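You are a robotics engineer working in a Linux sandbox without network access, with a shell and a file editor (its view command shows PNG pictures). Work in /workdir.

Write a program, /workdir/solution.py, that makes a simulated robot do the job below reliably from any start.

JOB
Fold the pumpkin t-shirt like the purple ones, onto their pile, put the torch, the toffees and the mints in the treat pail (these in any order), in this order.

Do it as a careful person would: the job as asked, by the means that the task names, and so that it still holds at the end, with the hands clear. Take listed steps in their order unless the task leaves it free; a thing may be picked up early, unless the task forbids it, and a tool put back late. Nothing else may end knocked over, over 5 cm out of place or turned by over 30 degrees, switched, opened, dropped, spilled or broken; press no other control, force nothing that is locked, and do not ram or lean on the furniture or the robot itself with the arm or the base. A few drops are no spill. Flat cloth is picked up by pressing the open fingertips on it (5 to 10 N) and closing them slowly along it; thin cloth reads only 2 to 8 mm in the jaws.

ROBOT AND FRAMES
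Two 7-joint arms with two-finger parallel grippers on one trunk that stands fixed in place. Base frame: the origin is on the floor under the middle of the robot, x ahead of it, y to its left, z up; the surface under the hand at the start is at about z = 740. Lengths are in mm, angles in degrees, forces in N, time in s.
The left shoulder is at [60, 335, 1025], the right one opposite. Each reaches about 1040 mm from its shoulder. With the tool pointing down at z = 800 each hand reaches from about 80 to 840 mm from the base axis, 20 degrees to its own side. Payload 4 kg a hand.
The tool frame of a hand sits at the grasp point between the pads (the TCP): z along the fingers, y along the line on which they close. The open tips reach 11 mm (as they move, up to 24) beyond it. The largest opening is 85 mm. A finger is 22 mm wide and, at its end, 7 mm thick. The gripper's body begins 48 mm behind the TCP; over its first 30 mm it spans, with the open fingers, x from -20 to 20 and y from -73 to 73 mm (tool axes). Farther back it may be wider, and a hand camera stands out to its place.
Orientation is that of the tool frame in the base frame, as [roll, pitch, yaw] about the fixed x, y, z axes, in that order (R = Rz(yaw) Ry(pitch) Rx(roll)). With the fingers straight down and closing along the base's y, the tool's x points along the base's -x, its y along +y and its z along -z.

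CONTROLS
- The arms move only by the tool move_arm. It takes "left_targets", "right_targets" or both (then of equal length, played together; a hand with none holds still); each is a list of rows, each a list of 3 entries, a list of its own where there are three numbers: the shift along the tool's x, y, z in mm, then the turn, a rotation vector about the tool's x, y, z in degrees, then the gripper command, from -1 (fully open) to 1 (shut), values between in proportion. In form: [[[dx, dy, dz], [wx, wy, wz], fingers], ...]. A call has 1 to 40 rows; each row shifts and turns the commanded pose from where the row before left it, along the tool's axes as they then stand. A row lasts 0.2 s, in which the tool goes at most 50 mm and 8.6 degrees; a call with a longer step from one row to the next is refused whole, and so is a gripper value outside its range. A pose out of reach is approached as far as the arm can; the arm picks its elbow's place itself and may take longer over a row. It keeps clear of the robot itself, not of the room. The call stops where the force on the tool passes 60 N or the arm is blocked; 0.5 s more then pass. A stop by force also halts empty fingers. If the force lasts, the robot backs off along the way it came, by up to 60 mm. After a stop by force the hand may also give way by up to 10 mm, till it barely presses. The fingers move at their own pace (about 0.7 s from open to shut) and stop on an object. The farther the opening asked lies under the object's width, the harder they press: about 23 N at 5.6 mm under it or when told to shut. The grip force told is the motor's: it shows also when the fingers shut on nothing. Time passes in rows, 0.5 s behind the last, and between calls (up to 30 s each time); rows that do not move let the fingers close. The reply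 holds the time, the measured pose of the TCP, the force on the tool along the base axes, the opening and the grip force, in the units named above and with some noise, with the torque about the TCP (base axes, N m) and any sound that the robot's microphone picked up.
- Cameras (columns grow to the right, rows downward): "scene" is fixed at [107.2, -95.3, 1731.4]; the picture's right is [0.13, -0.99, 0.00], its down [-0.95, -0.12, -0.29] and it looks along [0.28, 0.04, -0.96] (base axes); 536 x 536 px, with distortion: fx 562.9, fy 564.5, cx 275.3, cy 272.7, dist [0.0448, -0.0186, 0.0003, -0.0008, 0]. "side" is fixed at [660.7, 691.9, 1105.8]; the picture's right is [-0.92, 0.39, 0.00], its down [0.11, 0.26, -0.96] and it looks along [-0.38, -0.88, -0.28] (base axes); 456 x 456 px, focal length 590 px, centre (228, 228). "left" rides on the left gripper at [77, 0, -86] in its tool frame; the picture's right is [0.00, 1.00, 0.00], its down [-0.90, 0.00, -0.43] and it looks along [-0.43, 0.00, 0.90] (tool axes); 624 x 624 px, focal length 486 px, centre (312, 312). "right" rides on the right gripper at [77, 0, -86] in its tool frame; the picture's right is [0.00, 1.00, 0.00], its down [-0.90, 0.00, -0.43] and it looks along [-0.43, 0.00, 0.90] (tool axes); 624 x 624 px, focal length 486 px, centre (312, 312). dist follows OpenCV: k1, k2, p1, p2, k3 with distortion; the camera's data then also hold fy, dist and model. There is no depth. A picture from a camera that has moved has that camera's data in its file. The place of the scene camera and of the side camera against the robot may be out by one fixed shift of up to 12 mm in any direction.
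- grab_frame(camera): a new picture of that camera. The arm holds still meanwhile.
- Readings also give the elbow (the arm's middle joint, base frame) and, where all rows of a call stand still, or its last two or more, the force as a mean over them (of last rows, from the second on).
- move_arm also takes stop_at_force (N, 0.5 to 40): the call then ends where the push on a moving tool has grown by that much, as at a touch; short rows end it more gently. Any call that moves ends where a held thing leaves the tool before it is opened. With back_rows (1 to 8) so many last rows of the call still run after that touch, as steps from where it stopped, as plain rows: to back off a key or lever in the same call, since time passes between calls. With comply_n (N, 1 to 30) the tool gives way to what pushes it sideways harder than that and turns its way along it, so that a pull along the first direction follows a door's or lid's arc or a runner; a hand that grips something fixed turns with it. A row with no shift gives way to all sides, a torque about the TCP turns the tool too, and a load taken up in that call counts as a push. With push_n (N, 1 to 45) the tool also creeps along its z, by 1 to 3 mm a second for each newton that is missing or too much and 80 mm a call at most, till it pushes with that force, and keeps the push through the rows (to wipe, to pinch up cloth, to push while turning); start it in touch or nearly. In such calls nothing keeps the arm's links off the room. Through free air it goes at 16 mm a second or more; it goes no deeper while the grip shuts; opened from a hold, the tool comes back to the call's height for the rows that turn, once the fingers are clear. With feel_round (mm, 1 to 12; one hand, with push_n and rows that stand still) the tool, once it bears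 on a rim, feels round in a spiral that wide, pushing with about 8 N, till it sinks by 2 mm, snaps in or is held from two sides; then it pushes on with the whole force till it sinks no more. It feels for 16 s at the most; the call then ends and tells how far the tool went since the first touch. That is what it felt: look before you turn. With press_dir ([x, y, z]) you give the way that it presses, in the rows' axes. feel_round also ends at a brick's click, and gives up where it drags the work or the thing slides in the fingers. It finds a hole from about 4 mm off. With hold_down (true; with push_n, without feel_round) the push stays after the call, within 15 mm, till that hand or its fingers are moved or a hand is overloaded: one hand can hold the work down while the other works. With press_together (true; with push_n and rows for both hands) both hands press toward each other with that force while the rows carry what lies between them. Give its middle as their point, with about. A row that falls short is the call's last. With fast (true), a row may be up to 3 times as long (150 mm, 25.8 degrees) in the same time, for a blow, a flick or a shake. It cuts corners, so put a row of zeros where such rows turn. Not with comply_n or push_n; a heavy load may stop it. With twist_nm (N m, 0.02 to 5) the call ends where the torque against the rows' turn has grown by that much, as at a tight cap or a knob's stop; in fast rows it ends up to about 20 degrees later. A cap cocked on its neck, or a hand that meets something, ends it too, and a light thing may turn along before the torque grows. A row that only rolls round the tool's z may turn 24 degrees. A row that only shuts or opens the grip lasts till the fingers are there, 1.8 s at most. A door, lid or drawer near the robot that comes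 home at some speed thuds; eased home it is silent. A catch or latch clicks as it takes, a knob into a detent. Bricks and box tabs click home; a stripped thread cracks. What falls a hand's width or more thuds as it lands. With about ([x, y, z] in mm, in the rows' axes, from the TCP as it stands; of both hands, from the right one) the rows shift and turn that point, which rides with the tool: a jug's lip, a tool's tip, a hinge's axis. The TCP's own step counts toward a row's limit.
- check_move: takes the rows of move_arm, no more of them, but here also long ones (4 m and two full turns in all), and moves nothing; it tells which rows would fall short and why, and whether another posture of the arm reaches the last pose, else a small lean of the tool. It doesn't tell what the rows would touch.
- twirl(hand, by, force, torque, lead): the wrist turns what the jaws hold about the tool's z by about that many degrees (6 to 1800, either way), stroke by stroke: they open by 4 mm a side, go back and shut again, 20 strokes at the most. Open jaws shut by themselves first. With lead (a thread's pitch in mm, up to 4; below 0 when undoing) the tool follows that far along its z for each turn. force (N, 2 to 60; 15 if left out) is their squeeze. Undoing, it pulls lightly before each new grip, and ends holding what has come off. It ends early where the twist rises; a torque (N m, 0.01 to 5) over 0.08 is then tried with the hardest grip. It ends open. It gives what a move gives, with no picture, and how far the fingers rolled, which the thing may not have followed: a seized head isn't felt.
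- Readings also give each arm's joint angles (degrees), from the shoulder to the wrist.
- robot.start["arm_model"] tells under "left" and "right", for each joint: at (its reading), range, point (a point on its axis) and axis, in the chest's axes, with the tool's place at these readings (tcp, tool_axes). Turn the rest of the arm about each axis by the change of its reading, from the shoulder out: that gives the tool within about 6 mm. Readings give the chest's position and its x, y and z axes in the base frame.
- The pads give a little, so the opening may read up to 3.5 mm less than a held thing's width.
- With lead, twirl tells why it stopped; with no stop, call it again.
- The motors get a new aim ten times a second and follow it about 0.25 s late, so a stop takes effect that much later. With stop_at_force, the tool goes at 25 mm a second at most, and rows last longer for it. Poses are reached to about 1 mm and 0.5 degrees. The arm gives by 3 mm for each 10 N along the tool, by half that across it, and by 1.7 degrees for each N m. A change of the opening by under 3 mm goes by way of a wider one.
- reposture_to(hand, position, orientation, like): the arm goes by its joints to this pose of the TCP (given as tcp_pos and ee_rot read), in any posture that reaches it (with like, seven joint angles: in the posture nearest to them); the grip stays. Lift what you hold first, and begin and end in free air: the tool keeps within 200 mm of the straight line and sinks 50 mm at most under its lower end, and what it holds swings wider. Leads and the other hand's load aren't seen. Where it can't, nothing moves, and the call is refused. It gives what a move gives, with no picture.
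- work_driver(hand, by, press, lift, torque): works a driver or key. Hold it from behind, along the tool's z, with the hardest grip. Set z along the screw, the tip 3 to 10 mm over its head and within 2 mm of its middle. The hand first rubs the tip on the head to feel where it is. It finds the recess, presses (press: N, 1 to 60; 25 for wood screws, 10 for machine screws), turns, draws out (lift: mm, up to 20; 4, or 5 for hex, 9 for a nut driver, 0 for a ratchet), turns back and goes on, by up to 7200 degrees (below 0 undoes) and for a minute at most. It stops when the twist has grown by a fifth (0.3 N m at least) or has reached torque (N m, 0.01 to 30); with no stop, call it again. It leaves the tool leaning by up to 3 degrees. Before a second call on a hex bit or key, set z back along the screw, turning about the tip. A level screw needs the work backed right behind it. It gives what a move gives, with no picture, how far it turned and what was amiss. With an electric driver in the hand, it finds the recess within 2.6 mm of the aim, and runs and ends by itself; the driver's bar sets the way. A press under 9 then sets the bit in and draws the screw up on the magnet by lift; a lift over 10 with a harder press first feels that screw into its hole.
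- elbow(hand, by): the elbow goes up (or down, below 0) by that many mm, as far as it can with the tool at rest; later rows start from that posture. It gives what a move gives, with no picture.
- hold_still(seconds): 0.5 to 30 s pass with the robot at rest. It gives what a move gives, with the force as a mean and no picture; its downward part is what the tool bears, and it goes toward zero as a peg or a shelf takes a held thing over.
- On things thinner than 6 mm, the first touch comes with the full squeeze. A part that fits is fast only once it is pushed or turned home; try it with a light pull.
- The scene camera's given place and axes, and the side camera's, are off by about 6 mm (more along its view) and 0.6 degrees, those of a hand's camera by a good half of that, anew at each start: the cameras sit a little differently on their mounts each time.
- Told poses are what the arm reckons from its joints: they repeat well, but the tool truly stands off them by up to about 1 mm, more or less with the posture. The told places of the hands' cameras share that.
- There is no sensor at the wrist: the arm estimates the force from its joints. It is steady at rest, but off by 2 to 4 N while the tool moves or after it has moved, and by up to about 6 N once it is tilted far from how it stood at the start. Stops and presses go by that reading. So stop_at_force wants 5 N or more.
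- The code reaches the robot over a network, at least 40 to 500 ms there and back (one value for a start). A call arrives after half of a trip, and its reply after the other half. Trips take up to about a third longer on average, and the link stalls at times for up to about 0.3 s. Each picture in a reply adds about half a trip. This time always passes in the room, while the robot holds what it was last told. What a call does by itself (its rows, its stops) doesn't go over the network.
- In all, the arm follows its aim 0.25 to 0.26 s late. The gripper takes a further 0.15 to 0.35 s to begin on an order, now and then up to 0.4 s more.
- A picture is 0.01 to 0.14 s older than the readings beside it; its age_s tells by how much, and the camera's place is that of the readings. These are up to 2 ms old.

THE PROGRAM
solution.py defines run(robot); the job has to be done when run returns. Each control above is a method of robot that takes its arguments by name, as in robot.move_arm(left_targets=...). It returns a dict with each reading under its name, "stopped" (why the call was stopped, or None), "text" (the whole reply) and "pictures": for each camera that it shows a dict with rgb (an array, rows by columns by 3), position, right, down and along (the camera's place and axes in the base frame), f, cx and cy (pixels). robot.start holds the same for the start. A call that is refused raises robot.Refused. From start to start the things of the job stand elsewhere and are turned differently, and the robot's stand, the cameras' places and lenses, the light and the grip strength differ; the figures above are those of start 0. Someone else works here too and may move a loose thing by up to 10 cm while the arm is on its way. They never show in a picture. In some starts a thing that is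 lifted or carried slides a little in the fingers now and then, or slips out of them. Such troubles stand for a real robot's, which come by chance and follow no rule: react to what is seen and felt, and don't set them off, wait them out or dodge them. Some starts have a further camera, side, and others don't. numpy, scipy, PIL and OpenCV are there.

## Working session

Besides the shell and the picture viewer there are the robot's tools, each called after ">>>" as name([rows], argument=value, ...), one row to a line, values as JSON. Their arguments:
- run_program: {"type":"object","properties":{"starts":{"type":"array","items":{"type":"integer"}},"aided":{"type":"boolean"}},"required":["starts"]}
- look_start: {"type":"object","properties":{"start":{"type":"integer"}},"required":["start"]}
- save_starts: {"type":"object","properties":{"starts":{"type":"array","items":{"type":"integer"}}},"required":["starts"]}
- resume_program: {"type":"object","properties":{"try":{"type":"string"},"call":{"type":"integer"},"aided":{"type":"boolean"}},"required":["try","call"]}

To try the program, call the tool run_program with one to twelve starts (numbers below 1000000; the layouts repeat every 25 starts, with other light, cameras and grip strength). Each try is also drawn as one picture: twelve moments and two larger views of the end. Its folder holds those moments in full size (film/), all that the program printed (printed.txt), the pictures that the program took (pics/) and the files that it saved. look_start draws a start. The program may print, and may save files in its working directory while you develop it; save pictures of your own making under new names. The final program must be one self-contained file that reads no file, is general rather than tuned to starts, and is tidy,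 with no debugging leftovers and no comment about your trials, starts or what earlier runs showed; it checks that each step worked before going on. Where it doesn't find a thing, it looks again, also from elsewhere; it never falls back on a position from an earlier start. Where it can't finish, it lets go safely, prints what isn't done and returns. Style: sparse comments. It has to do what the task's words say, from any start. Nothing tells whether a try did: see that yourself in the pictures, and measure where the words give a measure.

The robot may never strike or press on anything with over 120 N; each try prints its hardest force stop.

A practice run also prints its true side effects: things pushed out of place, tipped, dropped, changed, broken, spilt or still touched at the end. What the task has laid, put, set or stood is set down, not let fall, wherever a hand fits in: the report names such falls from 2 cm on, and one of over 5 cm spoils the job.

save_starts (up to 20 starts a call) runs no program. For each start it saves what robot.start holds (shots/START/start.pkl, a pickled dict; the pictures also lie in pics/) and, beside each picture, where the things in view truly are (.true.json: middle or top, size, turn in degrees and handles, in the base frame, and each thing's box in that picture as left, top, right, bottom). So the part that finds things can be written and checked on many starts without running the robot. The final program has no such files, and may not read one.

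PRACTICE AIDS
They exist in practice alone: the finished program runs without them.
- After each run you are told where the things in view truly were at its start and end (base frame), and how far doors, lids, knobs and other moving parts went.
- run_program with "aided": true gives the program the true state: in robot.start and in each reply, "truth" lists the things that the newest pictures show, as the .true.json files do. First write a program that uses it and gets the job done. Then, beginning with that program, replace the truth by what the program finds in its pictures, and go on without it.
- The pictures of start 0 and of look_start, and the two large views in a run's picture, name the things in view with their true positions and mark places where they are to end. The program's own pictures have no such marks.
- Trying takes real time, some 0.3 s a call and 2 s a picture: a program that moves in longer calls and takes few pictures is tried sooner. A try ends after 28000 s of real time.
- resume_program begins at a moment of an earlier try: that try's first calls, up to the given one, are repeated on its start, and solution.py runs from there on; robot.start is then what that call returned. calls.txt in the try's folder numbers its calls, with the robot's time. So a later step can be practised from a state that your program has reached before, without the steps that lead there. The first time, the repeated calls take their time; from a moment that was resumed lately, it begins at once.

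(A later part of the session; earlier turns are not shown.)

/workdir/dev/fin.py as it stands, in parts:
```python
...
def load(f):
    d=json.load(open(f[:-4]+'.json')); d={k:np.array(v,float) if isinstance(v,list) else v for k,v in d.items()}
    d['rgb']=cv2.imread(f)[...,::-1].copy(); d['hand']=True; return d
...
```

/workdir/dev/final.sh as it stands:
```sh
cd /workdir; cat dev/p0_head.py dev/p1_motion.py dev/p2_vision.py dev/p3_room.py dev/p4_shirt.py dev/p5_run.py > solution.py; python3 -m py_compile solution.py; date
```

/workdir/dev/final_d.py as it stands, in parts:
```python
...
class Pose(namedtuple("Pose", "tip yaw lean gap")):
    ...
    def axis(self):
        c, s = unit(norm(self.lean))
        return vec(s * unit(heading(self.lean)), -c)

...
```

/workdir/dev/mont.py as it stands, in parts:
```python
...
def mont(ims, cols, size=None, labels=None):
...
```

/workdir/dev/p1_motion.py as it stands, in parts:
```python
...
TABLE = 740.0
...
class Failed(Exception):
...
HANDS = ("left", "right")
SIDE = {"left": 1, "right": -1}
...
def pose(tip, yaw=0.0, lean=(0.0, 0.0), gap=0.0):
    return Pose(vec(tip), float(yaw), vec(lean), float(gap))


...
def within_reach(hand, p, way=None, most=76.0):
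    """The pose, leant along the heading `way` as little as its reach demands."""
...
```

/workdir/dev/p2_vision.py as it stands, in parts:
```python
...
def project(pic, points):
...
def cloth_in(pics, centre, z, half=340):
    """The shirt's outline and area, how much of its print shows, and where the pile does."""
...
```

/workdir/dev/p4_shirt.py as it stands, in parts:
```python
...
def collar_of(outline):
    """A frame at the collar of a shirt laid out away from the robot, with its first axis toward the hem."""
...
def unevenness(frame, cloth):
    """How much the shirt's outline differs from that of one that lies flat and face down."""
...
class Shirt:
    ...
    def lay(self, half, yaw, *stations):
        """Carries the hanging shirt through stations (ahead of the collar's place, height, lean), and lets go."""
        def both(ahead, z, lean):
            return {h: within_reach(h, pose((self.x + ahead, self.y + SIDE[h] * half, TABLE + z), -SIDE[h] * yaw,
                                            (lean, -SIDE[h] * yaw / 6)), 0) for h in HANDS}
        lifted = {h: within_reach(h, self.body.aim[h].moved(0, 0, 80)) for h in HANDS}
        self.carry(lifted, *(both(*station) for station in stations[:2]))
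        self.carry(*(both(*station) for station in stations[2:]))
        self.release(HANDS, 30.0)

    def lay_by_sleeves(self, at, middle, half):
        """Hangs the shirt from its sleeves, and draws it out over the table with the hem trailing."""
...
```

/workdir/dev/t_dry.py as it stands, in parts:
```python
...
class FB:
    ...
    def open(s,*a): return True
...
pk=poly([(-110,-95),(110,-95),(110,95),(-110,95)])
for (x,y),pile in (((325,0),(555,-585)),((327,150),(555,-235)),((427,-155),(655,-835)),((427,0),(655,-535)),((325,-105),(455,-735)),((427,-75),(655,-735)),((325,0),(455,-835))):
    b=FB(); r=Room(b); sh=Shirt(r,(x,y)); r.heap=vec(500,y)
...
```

```bash
cd /workdir; python3 - <<'E'
p='dev/p4_shirt.py'; s=open(p).read()
old='''        def both(ahead, z, lean):
            return {h: within_reach(h, pose((self.x + ahead, self.y + SIDE[h] * half, TABLE + z), -SIDE[h] * yaw,
                                            (lean, -SIDE[h] * yaw / 6)), 0) for h in HANDS}
'''
new='''        def both(ahead, z, lean):
            for further in range(0, 61, 10):
                try:
                    return {h: within_reach(h, pose((self.x + ahead + further, self.y + SIDE[h] * half, TABLE + z), -SIDE[h] * yaw,
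                                                    (lean, -SIDE[h] * yaw / 6)), 0) for h in HANDS}
                except Failed:
                    continue
            raise Failed("the hands cannot lay the shirt out")
'''
assert old in s
open(p,'w').write(s.replace(old,new))
E
sh dev/final.sh
cat > dev/t_lay2.py <<'E'
exec(open('/workdir/solution.py').read())
def ok(x,y,half,yaw,st):
    for f in range(0,61,10):
        try:
            for h in HANDS: within_reach(h, pose((x + st[0]+f, y + SIDE[h] * half, TABLE + st[1]), -SIDE[h] * yaw,(st[2], -SIDE[h] * yaw / 6)), 0)
            return f
        except Failed: pass
    return 999
for x in (325,332,345,375):
    r=[ok(x,y,h,85,(-100,465,20)) for y in range(-230,231,10) for h in (100,130,150,160,170,185,200)]
    print(x, np.unique(r,return_counts=True))
E
time python3 dev/t_lay2.py; sed -i 's/for (x,y),pile in (/for (x,y),pile in (((330,180),(555,-335)),((325,200),(555,-235)),((325,-200),(555,-735)),/' dev/t_dry.py; python3 dev/t_dry.py; grep -n "def within_reach" -A28 dev/p1_motion.py; grep -n "def work_area" -A32 dev/p3_room.py; cat dev/p5_run.py
```

```text
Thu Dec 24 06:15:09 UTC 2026
325 (array([ 0, 10, 20, 30, 40]), array([221,  28,  26,  52,   2]))
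332 (array([ 0, 10, 20, 30]), array([237,  26,  50,  16]))
345 (array([ 0, 10, 20]), array([275,  52,   2]))
375 (array([0]), array([329]))
330 180 (555, -335) ok 0 0 45.0 Pose(tip=array([ 649., -335.,  795.]), yaw=-90.0, lean=array([-10.,   0.]), gap=0.0)
325 200 (555, -235) ok 0 0 45.0 Pose(tip=array([ 649., -235.,  795.]), yaw=90.0, lean=array([-10.,   0.]), gap=0.0)
325 -200 (555, -735) ok 0 0 45.0 Pose(tip=array([ 649., -735.,  795.]), yaw=-90.0, lean=array([ -6., -13.]), gap=0.0)
325 0 (555, -585) ok 0 0 45.0 Pose(tip=array([ 649., -585.,  795.]), yaw=-89.99999999999999, lean=array([-10.,   0.]), gap=0.0)
327 150 (555, -235) ok 0 0 45.0 Pose(tip=array([ 649., -235.,  795.]), yaw=90.0, lean=array([-10.,   0.]), gap=0.0)
427 -155 (655, -835) ok 0 1 45.0 Pose(tip=array([ 657., -912.,  795.]), yaw=0.0, lean=array([45.,  5.]), gap=0.0)
427 0 (655, -535) ok 0 0 48.44202385568573 Pose(tip=array([ 749., -535.,  795.]), yaw=-90.00000000000001, lean=array([ -3., -35.]), gap=0.0)
325 -105 (455, -735) ok 0 0 45.0 Pose(tip=array([ 549., -735.,  795.]), yaw=-90.0, lean=array([-10.,   0.]), gap=0.0)
427 -75 (655, -735) ok 0 1 52.45194970582292 Pose(tip=array([ 657., -812.,  795.]), yaw=0.0, lean=array([21.,  7.]), gap=0.0)
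325 0 (455, -835) ok 0 0 45.0 Pose(tip=array([ 549., -835.,  795.]), yaw=-90.0, lean=array([-7., -9.]), gap=0.0)
120:def within_reach(hand, p, way=None, most=76.0):
121-    """The pose, leant along the heading `way` as little as its reach demands."""
122-    way = unit(azimuth(hand, p.tip) if way is None else way)
123-    for extra in sorted(np.arange(-40.0, 76.0, 2.5), key=abs):
124-        leant = p.but(lean=p.lean + way * extra)
125-        if norm(leant.lean) <= most and reaches(hand, leant):
126-            return leant
127-    raise Failed(f"the {hand} hand cannot reach {np.round(p.tip)}")
128-
129-
130-def look_pose(hand, target, height, yaw=None, tilt=0.0, above=9.0):
131-    """Puts the camera `height` over the table with the target `above` degrees over the picture's middle."""
132-    ray = vec(math.sin(math.radians(above - CAMERA_TILT)), 0, math.cos(math.radians(above - CAMERA_TILT)))
133-    way = azimuth(hand, target)
134-    yaw = way if yaw is None else yaw
135-    for extra in sorted(np.arange(-30.0, 50.0, 2.0), key=abs):
136-        p = pose((0, 0, 0), yaw, unit(yaw) * (CAMERA_TILT + tilt) + unit(way) * extra, OPEN)
137-        sight = p.rot().apply(ray)
138-        camera = vec(target[:2], TABLE) + sight * height / sight[2]
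139-        p = p.but(tip=camera - p.tcp() - p.rot().apply(CAMERA))
140-        if reaches(hand, p):
141-            return p
142-    raise Failed(f"the {hand} hand cannot look at {np.round(target)}")
143-
144-
145-class Body:
146-    """The two arms, moved through absolute poses, and the cameras."""
147-
148-    def __init__(self, robot):
289:    def work_area(self):
290-        """The place for the collar: as near the robot's middle as the pile and the need for room allow."""
291-        for name in SHAPES:
292-            if name not in self.things or not self.things[name].trust:
293-                self.locate(name, "right" if name == "pile" else None)
294-        best, least = None, self.things["pile"].place[1] + 100 + WORK_HALF_WIDTH
295-        for middle in sorted(np.arange(max(least, -230.0), max(least + 40, 40.0), 25.0), key=abs):
296-            if best and abs(middle) > best[0]:
297-                break
298-            moves = self.parking(middle)
299-            if moves is not None:
300-                cost = abs(middle) + 20 * len(moves) + 60 * ("pail" in moves)
301-                best = min(best or (cost, middle), (cost, middle))
302-        if not best:
303-            raise Failed("there is no room to fold the shirt")
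304-        front = next(x for x in range(150, 600, 2) if self.on_table((x, best[1])) > 0)
305-        return vec(max(front + 12.0, 325.0), best[1])
306-
307-    def make_room(self, middle):
308-        for _ in range(3):
309-            moves = self.parking(middle)
310-            if not moves:
311-                return
312-            for name, goal in moves.items():
313-                if name != "pail":
314-                    self.shift_treat(name, goal)
315-                    continue
316-                if self.pail_home is None:
317-                    self.pail_home = self.locate("pail", "left").place
318-                self.shift_pail(goal)
319-
320-    def ready_pail(self):
321-        """Brings the pail back to its place, or a little nearer if the hands could not fill it there."""


# ---------------------------------------------------------------- the job

def stand_clear(room):
    """Sets down whatever the hands hold, and takes them away."""
    body = room.body
    for hand in HANDS:
        try:
            if body.aim[hand].gap == 0 and body.gap(hand) > 1.0:
                body.move({hand: within_reach(hand, body.aim[hand].but(tip=vec(body.aim[hand].tip[:2], TABLE + 8)))}, stop_at_force=7.0)
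                room.let_go(hand, min(body.gap(hand) + 20.0, OPEN))
            room.use(HANDS[hand == "left"])
        except (Failed, body.robot.Refused):
            continue


def run(robot):
    room = Room(Body(robot))
    undone = ["folding the shirt onto its pile"] + [f"putting the {name} in the pail" for name in TREATS]
    try:
        room.survey()
        area = room.work_area()
        room.make_room(area[1])
        shirt = Shirt(room, area)
        shirt.pick_up()
        if not shirt.pile_up(shirt.fold()):
            print("Not done: the shirt lies on its pile, but over 25 mm off the pile's size or edges.")
        undone.pop(0)
        room.ready_pail()
        for name in TREATS:
            room.put_in_pail(name)
            undone.pop(0)
    except (Failed, robot.Refused) as reason:
        if room.pail_home is not None:
            undone.append("putting the pail back")
        print(f"Not done: {', '.join(undone)}; {reason}.")
    stand_clear(room)
real	0m2.816s
user	0m2.172s
sys	0m0.090s
```

```bash
cd /workdir; cp solution.py dev/final_e.py; for r in 031 033 040 045; do echo -n "$r: "; ls -d runs/${r}_start* | sed 's/.*start//' | while read k; do echo -n "$((k%25)) "; done; echo; done; diff dev/final_d.py solution.py
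```

```text
031: 0 2 4 6 8 10 12 14 16 18 21 23 
033: 1 2 3 5 7 9 11 13 15 17 19 20 
040: 22 24 0 4 6 7 8 10 12 16 18 23 
045: 1 2 3 5 9 11 13 14 15 16 17 21 
1092,1093c1092,1098
<             return {h: within_reach(h, pose((self.x + ahead, self.y + SIDE[h] * half, TABLE + z), -SIDE[h] * yaw,
<                                             (lean, -SIDE[h] * yaw / 6)), 0) for h in HANDS}
---
>             for further in range(0, 61, 10):
>                 try:
>                     return {h: within_reach(h, pose((self.x + ahead + further, self.y + SIDE[h] * half, TABLE + z), -SIDE[h] * yaw,
>                                                     (lean, -SIDE[h] * yaw / 6)), 0) for h in HANDS}
>                 except Failed:
>                     continue
>             raise Failed("the hands cannot lay the shirt out")
```

>>> run_program(starts=[2250,2253,2254,2256,2258,2262,2268,2269,2270,2272,2274,2278], aided=false)

```text
start 2250: the program ran to its end; ended at 504 s after 242 calls; force stops 0; side effects: none; picture: runs/046_start2250/film.png
truly, at the start (base frame, mm): pumpkin t-shirt middle [573.0, -347.0, 775.0], its own corners (two of the hem, then the upper outer ends) [[528.0, -357.0, 743.0], [570.0, -359.0, 741.0], [626.0, -414.0, 741.0], [544.0, -247.0, 741.0]], the middle of its top edge [625.0, -327.0, 746.0], 21% lying open; torch middle [402.0, 203.0, 782.0], turned 5.0 degrees; treat pail top [551.0, -10.0, 744.0], turned 165.0 degrees; toffees middle [498.0, 201.0, 755.0], turned -78.0 degrees; mints middle [336.0, 12.0, 752.0], turned 129.0 degrees; treat pail middle [551.0, -10.0, 790.0], turned 165.0 degrees
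truly, at the end (base frame, mm): pumpkin t-shirt middle [487.0, -685.0, 796.0], its own corners (two of the hem, then the upper outer ends) [[572.0, -642.0, 792.0], [570.0, -711.0, 794.0], [479.0, -694.0, 795.0], [479.0, -636.0, 792.0]], the middle of its top edge [602.0, -691.0, 783.0], 26% lying open; torch middle [528.0, 18.0, 786.0], turned 16.0 degrees; treat pail top [563.0, 7.0, 744.0], turned 166.0 degrees; toffees middle [591.0, 30.0, 759.0], turned -76.0 degrees; mints middle [559.0, -14.0, 769.0], turned 73.0 degrees; folded t-shirt middle [506.0, -689.0, 771.0], turned -87.0 degrees; folded t-shirt middle [515.0, -681.0, 750.0], turned -91.0 degrees

start 2253: the program ran to its end; ended at 416 s after 222 calls; force stops 0; side effects: none; picture: runs/046_start2253/film.png
truly, at the start (base frame, mm): pumpkin t-shirt middle [605.0, 165.0, 775.0], its own corners (two of the hem, then the upper outer ends) [[561.0, 153.0, 743.0], [602.0, 152.0, 741.0], [661.0, 100.0, 741.0], [571.0, 264.0, 741.0]], the middle of its top edge [656.0, 187.0, 746.0], 21% lying open; torch middle [495.0, 284.0, 782.0], turned 105.0 degrees; treat pail top [700.0, 426.0, 744.0], turned -107.0 degrees; toffees middle [436.0, 688.0, 755.0], turned 118.0 degrees; mints middle [516.0, 381.0, 752.0], turned -92.0 degrees; folded t-shirt middle [555.0, -234.0, 771.0], turned -89.0 degrees; folded t-shirt middle [565.0, -230.0, 750.0], turned -91.0 degrees
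truly, at the end (base frame, mm): pumpkin t-shirt middle [538.0, -236.0, 795.0], its own corners (two of the hem, then the upper outer ends) [[617.0, -215.0, 792.0], [620.0, -250.0, 797.0], [521.0, -287.0, 790.0], [585.0, -223.0, 786.0]], the middle of its top edge [648.0, -256.0, 783.0], 26% lying open; torch middle [655.0, 437.0, 786.0], turned 100.0 degrees; treat pail top [692.0, 437.0, 744.0], turned -112.0 degrees; toffees middle [694.0, 465.0, 759.0], turned 159.0 degrees; mints middle [703.0, 412.0, 756.0], turned -67.0 degrees

start 2254: the program ran to its end; ended at 427 s after 223 calls; force stops 0; side effects: none; picture: runs/046_start2254/film.png
truly, at the start (base frame, mm): pumpkin t-shirt middle [670.0, -104.0, 775.0], its own corners (two of the hem, then the upper outer ends) [[625.0, -109.0, 743.0], [666.0, -116.0, 741.0], [717.0, -175.0, 741.0], [650.0, -1.0, 741.0]], the middle of its top edge [724.0, -89.0, 746.0], 20% lying open; torch middle [504.0, 169.0, 782.0], turned -8.0 degrees; treat pail top [663.0, 135.0, 744.0], turned 25.0 degrees; toffees middle [606.0, 313.0, 755.0], turned 124.0 degrees; mints middle [464.0, 253.0, 752.0], turned 56.0 degrees; treat pail middle [663.0, 135.0, 790.0], turned 25.0 degrees
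truly, at the end (base frame, mm): pumpkin t-shirt middle [641.0, -537.0, 796.0], its own corners (two of the hem, then the upper outer ends) [[726.0, -472.0, 793.0], [713.0, -555.0, 789.0], [665.0, -507.0, 796.0], [645.0, -491.0, 787.0]], the middle of its top edge [753.0, -547.0, 783.0], 26% lying open; torch middle [627.0, 150.0, 786.0], turned -25.0 degrees; treat pail top [660.0, 132.0, 744.0], turned 22.0 degrees; toffees middle [675.0, 158.0, 759.0], turned 139.0 degrees; mints middle [658.0, 105.0, 756.0], turned -93.0 degrees

start 2256: the program ran to its end; ended at 443 s after 199 calls; force stops 0; side effects: none; picture: runs/046_start2256/film.png
truly, at the start (base frame, mm): pumpkin t-shirt middle [561.0, 68.0, 775.0], its own corners (two of the hem, then the upper outer ends) [[521.0, 46.0, 743.0], [561.0, 54.0, 741.0], [630.0, 17.0, 741.0], [505.0, 155.0, 741.0]], the middle of its top edge [605.0, 101.0, 747.0], 21% lying open; torch middle [564.0, 580.0, 782.0], turned 26.0 degrees; treat pail top [722.0, 448.0, 744.0], turned -107.0 degrees; toffees middle [520.0, 297.0, 755.0], turned -96.0 degrees; mints middle [474.0, 512.0, 752.0], turned -8.0 degrees
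truly, at the end (base frame, mm): pumpkin t-shirt middle [540.0, -331.0, 795.0], its own corners (two of the hem, then the upper outer ends) [[623.0, -282.0, 795.0], [625.0, -364.0, 793.0], [563.0, -286.0, 808.0], [585.0, -280.0, 797.0]], the middle of its top edge [654.0, -346.0, 783.0], 26% lying open; torch middle [689.0, 448.0, 786.0], turned 15.0 degrees; treat pail top [724.0, 446.0, 744.0], turned -106.0 degrees; toffees middle [727.0, 475.0, 759.0], turned -8.0 degrees; mints middle [736.0, 421.0, 756.0], turned -65.0 degrees

start 2258: the program ran to its end; ended at 558 s after 286 calls; force stops 0; side effects: none; picture: runs/046_start2258/film.png
truly, at the start (base frame, mm): pumpkin t-shirt middle [503.0, -121.0, 775.0], its own corners (two of the hem, then the upper outer ends) [[464.0, -145.0, 743.0], [504.0, -134.0, 741.0], [574.0, -169.0, 741.0], [444.0, -35.0, 741.0]], the middle of its top edge [547.0, -87.0, 747.0], 21% lying open; torch middle [258.0, 202.0, 782.0], turned 54.0 degrees; treat pail top [575.0, 238.0, 744.0], turned -56.0 degrees; toffees middle [423.0, 314.0, 755.0], turned 164.0 degrees; mints middle [354.0, 158.0, 752.0], turned -36.0 degrees; treat pail middle [575.0, 238.0, 790.0], turned -56.0 degrees; folded t-shirt middle [455.0, -435.0, 771.0], turned -89.0 degrees
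truly, at the end (base frame, mm): pumpkin t-shirt middle [440.0, -447.0, 796.0], its own corners (two of the hem, then the upper outer ends) [[516.0, -429.0, 789.0], [507.0, -465.0, 795.0], [495.0, -450.0, 788.0], [427.0, -348.0, 780.0]], the middle of its top edge [551.0, -446.0, 783.0], 26% lying open; torch middle [545.0, 257.0, 786.0], turned 38.0 degrees; treat pail top [577.0, 240.0, 744.0], turned -55.0 degrees; toffees middle [589.0, 267.0, 759.0], turned -160.0 degrees; mints middle [579.0, 212.0, 756.0], turned -85.0 degrees

start 2262: the program ran to its end; ended at 373 s after 194 calls; force stops 0; side effects: none; picture: runs/046_start2262/film.png
truly, at the start (base frame, mm): pumpkin t-shirt middle [525.0, -101.0, 775.0], its own corners (two of the hem, then the upper outer ends) [[481.0, -90.0, 743.0], [517.0, -110.0, 741.0], [543.0, -184.0, 741.0], [543.0, 2.0, 741.0]], the middle of its top edge [580.0, -106.0, 746.0], 20% lying open; torch middle [456.0, 259.0, 782.0], turned -146.0 degrees; treat pail top [632.0, 262.0, 744.0], turned -90.0 degrees; toffees middle [478.0, 109.0, 755.0], turned -47.0 degrees; mints middle [333.0, 272.0, 752.0], turned 173.0 degrees; treat pail middle [632.0, 262.0, 790.0], turned -90.0 degrees
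truly, at the end (base frame, mm): pumpkin t-shirt middle [486.0, -528.0, 796.0], its own corners (two of the hem, then the upper outer ends) [[567.0, -471.0, 794.0], [577.0, -568.0, 798.0], [496.0, -511.0, 795.0], [475.0, -464.0, 791.0]], the middle of its top edge [596.0, -540.0, 786.0], 26% lying open; torch middle [599.0, 274.0, 786.0], turned -138.0 degrees; treat pail top [633.0, 261.0, 744.0], turned -90.0 degrees; toffees middle [644.0, 290.0, 759.0], turned -69.0 degrees; mints middle [636.0, 233.0, 756.0], turned 98.0 degrees; folded t-shirt middle [505.0, -543.0, 771.0], turned -87.0 degrees

start 2268: the program ran to its end; ended at 490 s after 249 calls; force stops 0; side effects: none; picture: runs/046_start2268/film.png
truly, at the start (base frame, mm): pumpkin t-shirt middle [681.0, -328.0, 775.0], its own corners (two of the hem, then the upper outer ends) [[639.0, -349.0, 743.0], [680.0, -341.0, 741.0], [748.0, -382.0, 741.0], [629.0, -238.0, 741.0]], the middle of its top edge [727.0, -297.0, 747.0], 21% lying open; torch middle [575.0, -61.0, 782.0], turned -27.0 degrees; treat pail top [721.0, 33.0, 744.0], turned -126.0 degrees; toffees middle [671.0, 298.0, 755.0], turned 96.0 degrees; mints middle [554.0, 16.0, 752.0], turned 162.0 degrees
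truly, at the end (base frame, mm): pumpkin t-shirt middle [648.0, -634.0, 795.0], its own corners (two of the hem, then the upper outer ends) [[733.0, -629.0, 788.0], [738.0, -669.0, 791.0], [661.0, -614.0, 786.0], [681.0, -608.0, 789.0]], the middle of its top edge [759.0, -659.0, 784.0], 27% lying open; torch middle [669.0, 66.0, 786.0], turned -48.0 degrees; treat pail top [700.0, 46.0, 744.0], turned -124.0 degrees; toffees middle [716.0, 69.0, 759.0], turned -155.0 degrees; mints middle [694.0, 19.0, 756.0], turned 82.0 degrees

start 2269: the program ran to its end; ended at 480 s after 239 calls; force stops 0; side effects: none; picture: runs/046_start2269/film.png
truly, at the start (base frame, mm): pumpkin t-shirt middle [481.0, -249.0, 775.0], its own corners (two of the hem, then the upper outer ends) [[437.0, -235.0, 743.0], [472.0, -258.0, 741.0], [494.0, -333.0, 741.0], [504.0, -147.0, 741.0]], the middle of its top edge [536.0, -257.0, 746.0], 21% lying open; torch middle [398.0, 120.0, 782.0], turned -162.0 degrees; treat pail top [563.0, 83.0, 744.0], turned -77.0 degrees; toffees middle [401.0, -13.0, 755.0], turned 36.0 degrees; mints middle [504.0, 219.0, 752.0], turned 142.0 degrees; treat pail middle [563.0, 83.0, 790.0], turned -77.0 degrees
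truly, at the end (base frame, mm): pumpkin t-shirt middle [485.0, -634.0, 796.0], its own corners (two of the hem, then the upper outer ends) [[568.0, -602.0, 792.0], [560.0, -664.0, 796.0], [470.0, -675.0, 792.0], [479.0, -587.0, 796.0]], the middle of its top edge [597.0, -641.0, 785.0], 26% lying open; torch middle [540.0, 112.0, 786.0], turned 173.0 degrees; treat pail top [565.0, 86.0, 744.0], turned -81.0 degrees; toffees middle [586.0, 107.0, 759.0], turned 85.0 degrees; mints middle [558.0, 60.0, 756.0], turned 78.0 degrees; folded t-shirt middle [506.0, -641.0, 771.0], turned -87.0 degrees; folded t-shirt middle [515.0, -631.0, 750.0], turned -91.0 degrees

start 2270: the program ran to its end; ended at 396 s after 197 calls; force stops 0; side effects: none; picture: runs/046_start2270/film.png
truly, at the start (base frame, mm): pumpkin t-shirt middle [486.0, -110.0, 775.0], its own corners (two of the hem, then the upper outer ends) [[442.0, -121.0, 743.0], [483.0, -122.0, 741.0], [541.0, -176.0, 741.0], [454.0, -11.0, 741.0]], the middle of its top edge [538.0, -89.0, 746.0], 20% lying open; torch middle [511.0, 321.0, 782.0], turned 6.0 degrees; treat pail top [700.0, 324.0, 744.0], turned -126.0 degrees; toffees middle [376.0, 207.0, 755.0], turned -98.0 degrees; mints middle [481.0, 400.0, 752.0], turned 78.0 degrees; treat pail middle [700.0, 324.0, 790.0], turned -126.0 degrees
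truly, at the end (base frame, mm): pumpkin t-shirt middle [490.0, -434.0, 796.0], its own corners (two of the hem, then the upper outer ends) [[584.0, -435.0, 795.0], [585.0, -477.0, 790.0], [489.0, -423.0, 797.0], [494.0, -352.0, 794.0]], the middle of its top edge [601.0, -430.0, 790.0], 26% lying open; torch middle [656.0, 334.0, 808.0], turned 1.0 degrees; treat pail top [701.0, 324.0, 744.0], turned -126.0 degrees; toffees middle [709.0, 346.0, 759.0], turned -26.0 degrees; mints middle [708.0, 296.0, 770.0], turned 104.0 degrees

start 2272: the program ran to its end; ended at 518 s after 268 calls; force stops 0; side effects: none; picture: runs/046_start2272/film.png
truly, at the start (base frame, mm): pumpkin t-shirt middle [550.0, -196.0, 775.0], its own corners (two of the hem, then the upper outer ends) [[504.0, -195.0, 743.0], [543.0, -207.0, 741.0], [585.0, -274.0, 741.0], [545.0, -92.0, 741.0]], the middle of its top edge [604.0, -189.0, 747.0], 21% lying open; torch middle [510.0, -10.0, 782.0], turned -98.0 degrees; treat pail top [716.0, 82.0, 744.0], turned -127.0 degrees; toffees middle [421.0, -10.0, 755.0], turned 64.0 degrees; mints middle [502.0, 223.0, 752.0], turned 10.0 degrees; treat pail middle [716.0, 82.0, 790.0], turned -127.0 degrees
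truly, at the end (base frame, mm): pumpkin t-shirt middle [534.0, -631.0, 796.0], its own corners (two of the hem, then the upper outer ends) [[611.0, -615.0, 801.0], [607.0, -645.0, 790.0], [564.0, -617.0, 786.0], [562.0, -555.0, 791.0]], the middle of its top edge [639.0, -630.0, 783.0], 26% lying open; torch middle [684.0, 106.0, 786.0], turned -117.0 degrees; treat pail top [715.0, 87.0, 744.0], turned -127.0 degrees; toffees middle [732.0, 112.0, 759.0], turned 70.0 degrees; mints middle [714.0, 59.0, 756.0], turned -96.0 degrees; folded t-shirt middle [555.0, -635.0, 771.0], turned -89.0 degrees

start 2274: the program ran to its end; ended at 506 s after 228 calls; force stops 0; side effects: none; picture: runs/046_start2274/film.png
truly, at the start (base frame, mm): pumpkin t-shirt middle [534.0, -132.0, 775.0], its own corners (two of the hem, then the upper outer ends) [[489.0, -145.0, 743.0], [531.0, -145.0, 741.0], [590.0, -196.0, 741.0], [498.0, -34.0, 741.0]], the middle of its top edge [584.0, -110.0, 746.0], 20% lying open; torch middle [376.0, 107.0, 782.0], turned -176.0 degrees; treat pail top [580.0, 106.0, 744.0], turned -107.0 degrees; toffees middle [284.0, 20.0, 755.0], turned -132.0 degrees; mints middle [338.0, 227.0, 752.0], turned -75.0 degrees; treat pail middle [580.0, 106.0, 790.0], turned -107.0 degrees; folded t-shirt middle [455.0, -535.0, 771.0], turned -89.0 degrees; folded t-shirt middle [465.0, -531.0, 750.0], turned -91.0 degrees
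truly, at the end (base frame, mm): pumpkin t-shirt middle [440.0, -533.0, 795.0], its own corners (two of the hem, then the upper outer ends) [[525.0, -508.0, 791.0], [515.0, -592.0, 796.0], [455.0, -501.0, 796.0], [448.0, -543.0, 796.0]], the middle of its top edge [551.0, -547.0, 783.0], 27% lying open; torch middle [551.0, 137.0, 786.0], turned 138.0 degrees; treat pail top [578.0, 112.0, 744.0], turned -113.0 degrees; toffees middle [599.0, 136.0, 759.0], turned -148.0 degrees; mints middle [574.0, 87.0, 756.0], turned 82.0 degrees; folded t-shirt middle [455.0, -535.0, 771.0], turned -89.0 degrees

start 2278: the program ran to its end; ended at 629 s after 241 calls; force stops 0; side effects: none; picture: runs/046_start2278/film.png
truly, at the start (base frame, mm): pumpkin t-shirt middle [605.0, 165.0, 775.0], its own corners (two of the hem, then the upper outer ends) [[561.0, 153.0, 743.0], [602.0, 152.0, 741.0], [661.0, 100.0, 741.0], [571.0, 264.0, 741.0]], the middle of its top edge [656.0, 187.0, 746.0], 21% lying open; torch middle [495.0, 284.0, 782.0], turned 105.0 degrees; treat pail top [700.0, 426.0, 744.0], turned -107.0 degrees; toffees middle [436.0, 688.0, 755.0], turned 118.0 degrees; mints middle [516.0, 381.0, 752.0], turned -92.0 degrees; treat pail middle [700.0, 426.0, 790.0], turned -107.0 degrees
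truly, at the end (base frame, mm): pumpkin t-shirt middle [613.0, 168.0, 755.0], its own corners (two of the hem, then the upper outer ends) [[460.0, 93.0, 754.0], [744.0, 16.0, 744.0], [478.0, 105.0, 757.0], [706.0, 330.0, 746.0]], the middle of its top edge [585.0, 288.0, 742.0], 41% lying open; torch middle [391.0, 517.0, 782.0], turned 110.0 degrees; treat pail top [702.0, 530.0, 744.0], turned -109.0 degrees; toffees middle [436.0, 688.0, 755.0], turned 118.0 degrees; mints middle [480.0, 486.0, 752.0], turned -86.0 degrees
Not done: folding the shirt onto its pile, putting the toffees in the pail, putting the mints in the pail, putting the torch in the pail, putting the pail back; the shirt does not come to lie flat.
```

```bash
cd /workdir; python3 dev/fin.py 046; for k in runs/046_start*; do echo $k $(cat $k/printed.txt); done; cat dev/t_tow.py; ls runs/046_start2278/pics | wc -l
```

```text
2250 207_right.png [ 499. -683.] a3.0 [220. 191.]
2253 185_right.png [ 549. -230.] a-1.3 [228. 195.]
2254 174_right.png [650.  -1.] a-1.4 [197. 155.]
2256 175_right.png [ 551. -330.] a-0.4 [224. 192.]
2258 253_right.png [ 445. -445.] a3.5 [216. 202.]
2262 147_right.png [ 507. -534.] a1.7 [219. 195.]
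2268 217_right.png [ 659. -632.] a-4.2 [215. 199.]
2269 207_right.png [ 495. -634.] a3.7 [219. 189.]
2270 165_right.png [ 504. -434.] a0.0 [221. 202.]
2272 238_right.png [ 543. -637.] a3.9 [219. 191.]
2274 193_right.png [ 452. -537.] a-4.3 [223. 196.]
2278 070_right.png [599. 170.] a-11.2 [189. 159.]
runs/046_start2250
runs/046_start2253
runs/046_start2254
runs/046_start2256
runs/046_start2258
runs/046_start2262
runs/046_start2268
runs/046_start2269
runs/046_start2270
runs/046_start2272
runs/046_start2274
runs/046_start2278 Not done: folding the shirt onto its pile, putting the toffees in the pail, putting the mints in the pail, putting the torch in the pail, putting the pail back; the shirt does not come to lie flat.
import sys; R=sys.argv[1]; sys.argv=['x','0']
exec(open('/workdir/dev/fin.py').read().split("if __name__=='__main__':\n    rows")[0])
exec(open('/workdir/dev/p3_room.py').read()); exec(open('/workdir/dev/p4_shirt.py').read())
r='/workdir/runs/'+R; fs=sorted(glob.glob(r+'/pics/*.png'))
calls=[l.split()[0] for l in open(r+'/calls.txt') if 'grab' in l]
fs=[f for f in fs if not os.path.basename(f).startswith('000')]
ims=[];nm=[]
for f,c in zip(fs,calls):
    if 'right' not in f: continue
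    p=load(f); n=os.path.basename(f)[:3]
    if p['position'][2]<1000: ims.append(cv2.resize(p['rgb'][...,::-1],(380,380))); nm.append(f'{n} c{c}'); continue
    cl=cloth_in([p],axis(p,750),750)
    if not cl or cl.area>85000: continue
    pk=packet_of(cl); h=160 if cl.area<55000 else 250
    ims.append(ortho([p],pk.frame.origin,750,h,380)); nm.append(f'{n} c{c} {pk.frame.origin.round()} {pk.size.round()}')
cv2.imwrite('/workdir/viz/m2.png',mont(ims,5,380,nm))
100
```

View /workdir/viz/m2.png

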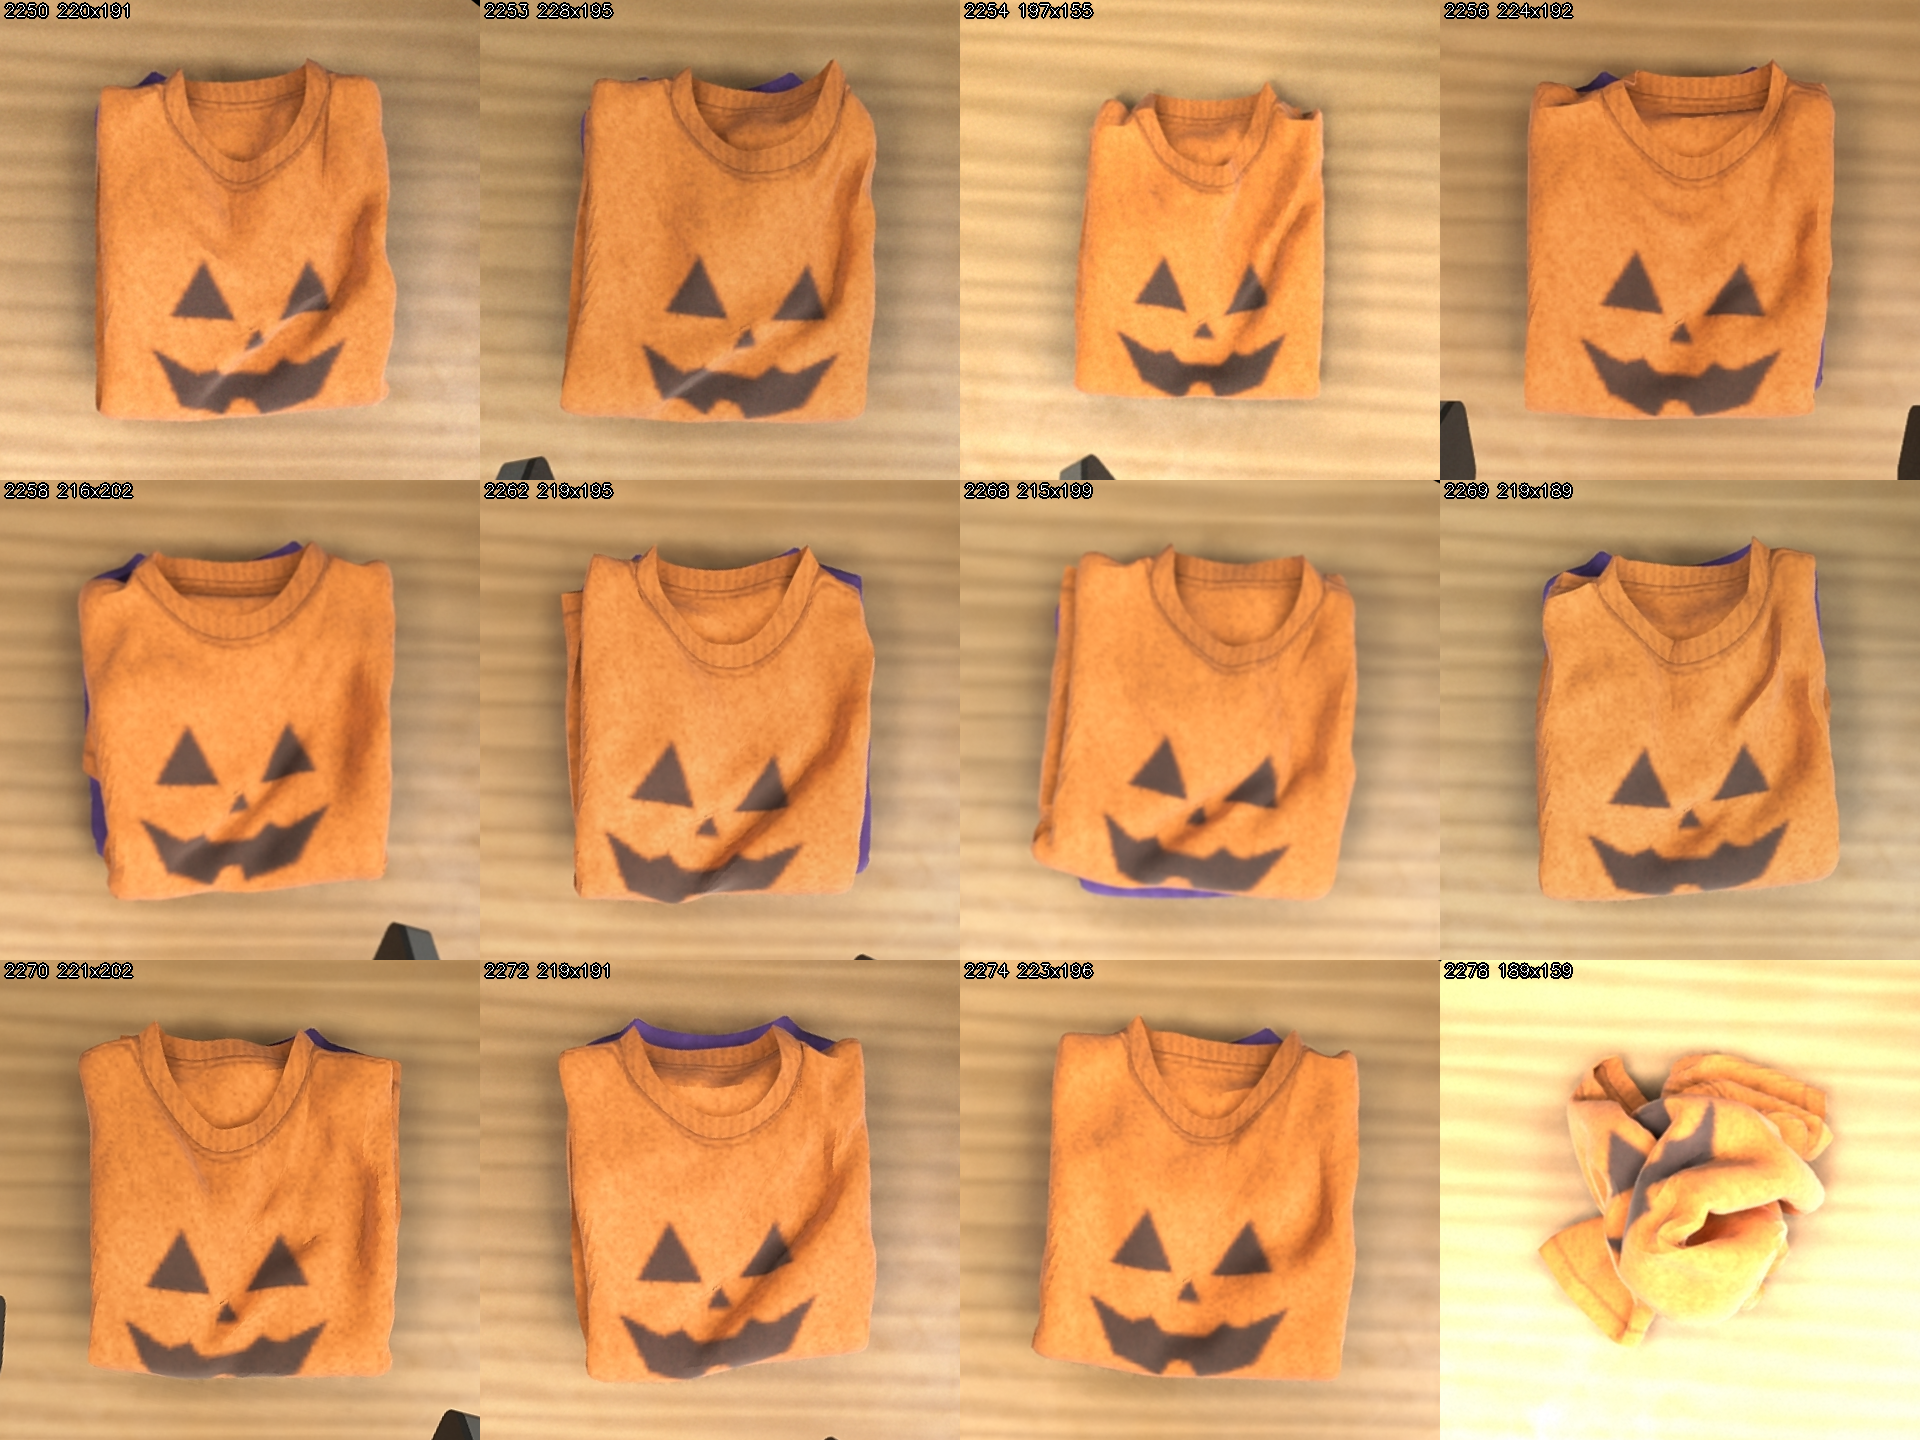

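View /workdir/runs/046_start2278/film.png

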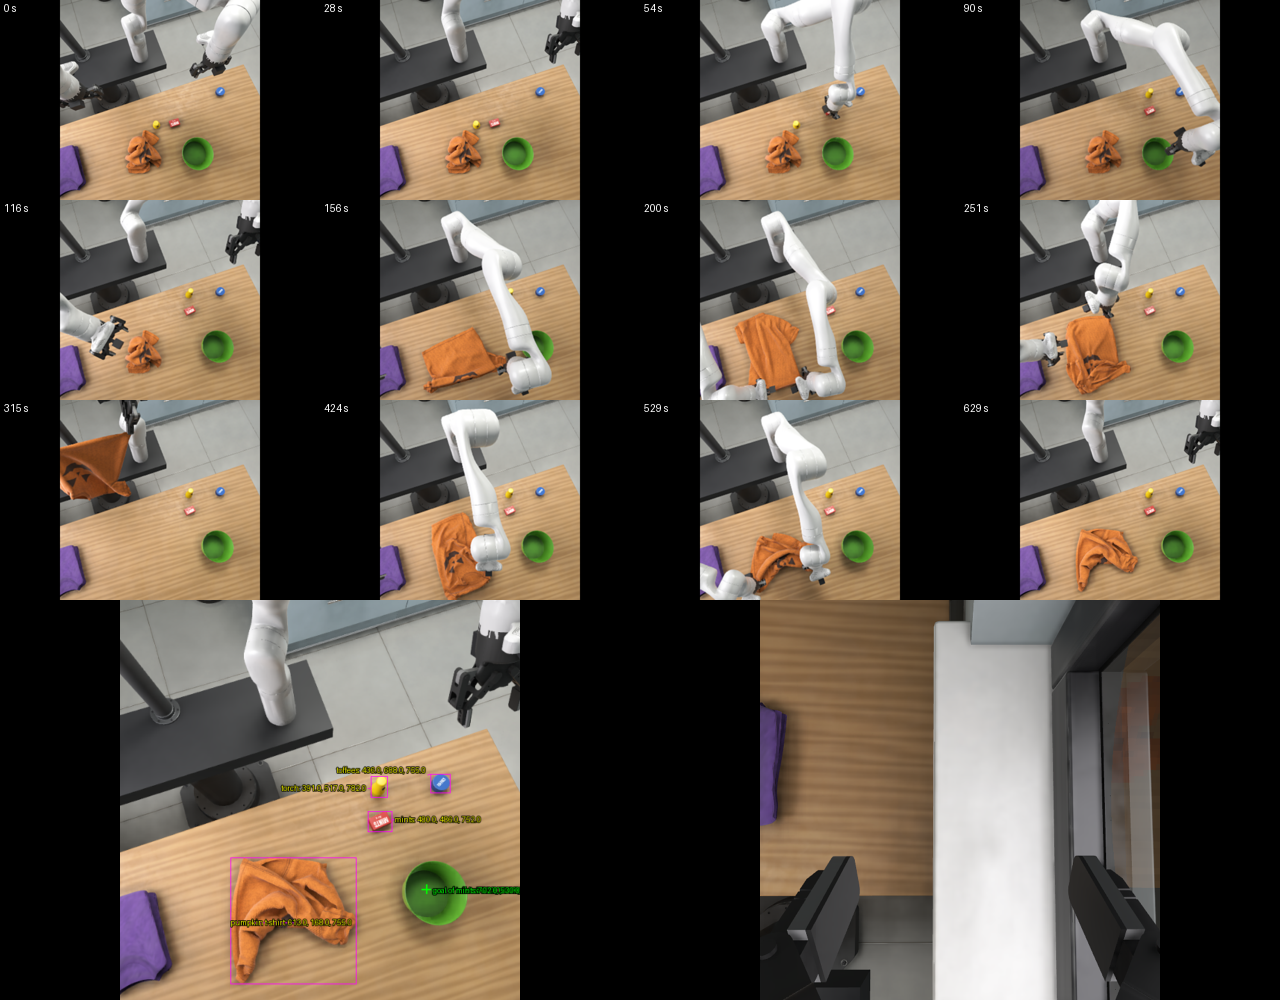

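```bash
cd /workdir; grep -n "def colours" -A40 dev/p2_vision.py; grep -n "def cloth_in" -A45 dev/p2_vision.py; cat > dev/t_78.py <<'E'
import sys; R=sys.argv[1]; sys.argv=['x','0']
exec(open('/workdir/dev/fin.py').read().split("if __name__=='__main__':\n    rows")[0])
exec(open('/workdir/dev/p3_room.py').read()); exec(open('/workdir/dev/p4_shirt.py').read())
r='/workdir/runs/'+R; fs=sorted(glob.glob(r+'/pics/*.png'))
ims=[];nm=[]
for a,b in zip(fs,fs[1:]):
    if 'left' in a and 'right' in b and not os.path.basename(a).startswith('000'):
        p,q=load(a),load(b)
        if abs(p['position'][2]-q['position'][2])>3 or p['position'][2]<1200: continue
        c=(axis(p,742)+axis(q,742))/2
        cl=cloth_in([p,q],c,742)
        if not cl: continue
        fr=collar_of(cl.outline)
        print(os.path.basename(a),cl.area,cl.printed,round(unevenness(fr,cl),1))
        if len(ims)<12:
            for pic in (p,q):
                im=np.ascontiguousarray(pic['rgb'][...,::-1]); uv=project(pic,np.c_[cl.outline,np.full(len(cl.outline),742.)]).astype(np.int32)
                cv2.polylines(im,[uv],True,(255,0,0),2); ims.append(cv2.resize(im,(480,480))); nm.append(os.path.basename(a)[:3])
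cv2.imwrite('/workdir/viz/m3.png',mont(ims,4,480,nm))
E
python3 dev/t_78.py 046_start2278; python3 - <<'E'
import cv2,glob,numpy as np
ims=[]
for k in (2254,2270):
    ims.append(cv2.imread(f'/workdir/runs/046_start{k}/film.png')[600:])
cv2.imwrite('/workdir/viz/m4.png',np.vstack(ims))
E
ls runs/046_start2254/pics | tail -30 | tr '\n' ' '
```

```text
63:def colours(pic):
64-    """Masks of the picture by colour, judged against the wood so that the light cancels out."""
65-    if "masks" not in pic:
66-        rgb = cv2.GaussianBlur(pic["rgb"].astype(np.float32), (0, 0), 0.8)
67-        red, green, blue = np.moveaxis(np.log(rgb + 4), -1, 0)
68-        a, b, lit = red - green, green - blue, rgb.max(-1)
69-        woody = (a > 0.04) & (a < 0.37) & (b > 0.2) & (b < 0.55) & (lit > 70) & (lit < 250)
70-        a0, b0, lit0 = (np.median(v[woody]) for v in (a, b, lit)) if woody.mean() > 0.01 else (0.22, 0.36, 190)
71-        a, b = a - a0, b - b0
72-        masks = {
73-            "wood": (a > -0.24) & (a < 0.1) & (abs(b) < 0.2) & (lit > 50),
74-            "shirt": (a - 0.1 * b > 0.11) & (b > -0.18) & (b > a - 0.4) & (b < a + 0.4) & (lit > 45)
75-            | (rgb[..., 0] > 245) & (a > -0.08) & (b > 0.16) & (b < 0.48),
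76-            "print": (lit < 0.68 * lit0) & (a < 0.15) & (b < -0.05) & (b > -0.5),
77-            "pile": (b < -0.55) & (a > -0.12) & (lit > 35),
78-            "pail": (a < -0.3) & (b > 0.1) & (lit > 20),
79-            "torch": (b > 0.5) & (a > -0.24) & (a < 0.15) & (lit > 60),
80-            "toffees": (a < -0.28) & (b < -0.56) & (lit > 40),
81-            "mints": (a > 0.17) & (b < a - 0.44) & (b > -0.5) & (b < 0.25) & (lit > 50),
82-        }
83-        masks = {name: morph(m, cv2.MORPH_OPEN, 2 if name in ("mints", "toffees") else 3) for name, m in masks.items()}
84-        glare, _ = ndimage.label((b < -0.2) & (lit > 0.85 * lit0))
85-        small = np.bincount(glare.ravel()) < 12000
86-        for name in ("mints", "toffees"):
87-            touching = np.bincount(glare[morph(masks[name], cv2.MORPH_DILATE, 3)], minlength=len(small)) > 5
88-            masks[name] |= (small & touching)[glare]
89-        pic["masks"] = masks
90-    return pic["masks"]
91-
92-
93-def blobs(mask, least=30):
94-    """The connected patches of a mask, largest first."""
95-    count, labels, stats, _ = cv2.connectedComponentsWithStats(mask.astype(np.uint8))
96-    order = sorted(range(1, count), key=lambda i: -stats[i, cv2.CC_STAT_AREA])
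97-    return [labels == i for i in order[:3] if stats[i, cv2.CC_STAT_AREA] >= least]
98-
99-
100-def contour(mask):
101-    found, _ = cv2.findContours(mask.astype(np.uint8), cv2.RETR_EXTERNAL, cv2.CHAIN_APPROX_NONE)
102-    return max(found, key=cv2.contourArea)[:, 0].astype(float)
103-
117:def cloth_in(pics, centre, z, half=340):
118-    """The shirt's outline and area, how much of its print shows, and where the pile does."""
119-    orange, dark, purple = (from_above(pics, name, centre, z, half) for name in ("shirt", "print", "pile"))
120-    patches = blobs(morph(orange, cv2.MORPH_CLOSE, 5), 4000)
121-    if not patches:
122-        return None
123-    shirt = ndimage.binary_fill_holes(patches[0] | (dark & morph(patches[0], cv2.MORPH_CLOSE, 45)))
124-    shirt = blobs(morph(shirt, cv2.MORPH_OPEN, 3))[0]
125-    printed, corner = (dark & morph(shirt, cv2.MORPH_ERODE, 9)).sum(), centre[:2] - half
126-    return Cloth(contour(shirt) + corner, shirt.sum(), printed, np.argwhere(purple.T) + corner)
127-
128-
129-def rings(*parts):
130-    return np.array([vec(r * unit(a), z) for r, z in parts for a in range(0, 360, 10)])
131-
132-
133-def rolled(points, radius):
134-    """A round shape laid on its side, with its axis along x."""
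135-    return points[:, ::-1] + (-points[:, 2].max() / 2, 0, radius)
136-
137-
138-def brick(*size):
139-    return np.array(list(itertools.product((-0.5, 0.5), (-0.5, 0.5), (0, 1)))) * size
140-
141-
142-# A grip: the width between the pads, the fingertips' height, the hand's yaw on the thing (None: any), its place along it.
143-Grip = namedtuple("Grip", "width z yaw along", defaults=(None, 0.0))
144-Shape = namedtuple("Shape", "points grips turns", defaults=((), (0,)))
145-PAIL_FLOOR, PAIL_RIM, PAIL_RADIUS, PILE_HEIGHT = 4.0, 100.0, 75.0, 42.0
146-TIN, TORCH, HALF_TURN = rings((24, 0), (24, 30)), rings((20, 0), (20, 22), (14.5, 85)), (0, 45, 90, 135)
147-SHAPES = {
148-    "toffees": [Shape(TIN, [Grip(48, 9)]), Shape(rolled(TIN, 24), [Grip(30, 18, 90)], HALF_TURN)],
149-    "mints": [Shape(brick(55, 36, 24), [Grip(36, 7, 0), Grip(55, 7, 90)], HALF_TURN),
150-              Shape(brick(55, 24, 36), [Grip(24, 12, 0), Grip(55, 12, 90)], HALF_TURN),
151-              Shape(brick(36, 24, 55), [Grip(24, 30, 0), Grip(36, 30, 90)], HALF_TURN)],
152-    "torch": [Shape(TORCH, [Grip(29, 64)]), Shape(rolled(TORCH, 20), [Grip(40, 8, 0, -33)], range(0, 360, 60))],
153-    "pail": [Shape(rings((65, 0), (PAIL_RADIUS, PAIL_RIM)))],
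154-    "pile": [Shape(brick(222, 184, 38))],
155-}
156-WAYS = np.array([unit(a) for a in range(0, 360, 15)])
157-
158-
159-class Thing(namedtuple("Thing", "place turn shape trust")):
160-    """trust: 0 for a glimpse, 1 from a fixed camera, 2 from a hand's."""
161-
162-    @property
006_left.png 32209 2204 609.3
084_left.png 54724 572 277.8
098_left.png 47929 617 273.9
112_left.png 51116 0 250.8
126_left.png 63430 573 279.5
138_left.png 34299 0 360.0
151_left.png 86984 1865 332.9
162_left.png 65255 0 176.4
175_left.png 54392 0 214.5
187_left.png 56293 0 200.8
198_left.png 91489 2055 350.6
211_left.png 66247 0 143.2
223_left.png 87297 0 108.4
237_left.png 72511 410 192.5
249_left.png 61074 708 240.6
261_left.png 66386 566 237.7
272_left.png 68138 643 289.2
191_left.json 191_left.png 194_left.json 194_left.png 203_left.json 203_left.png 206_left.json 206_left.png 209_left.json 209_left.png 215_left.json 215_left.png 223_left.json 223_left.png 225_left.json 225_left.png 227_left.json 227_left.png 234_left.json 234_left.png 242_left.json 242_left.png 244_left.json 244_left.png 247_left.json 247_left.png 253_left.json 253_left.png 261_left.json 261_left.png 
```

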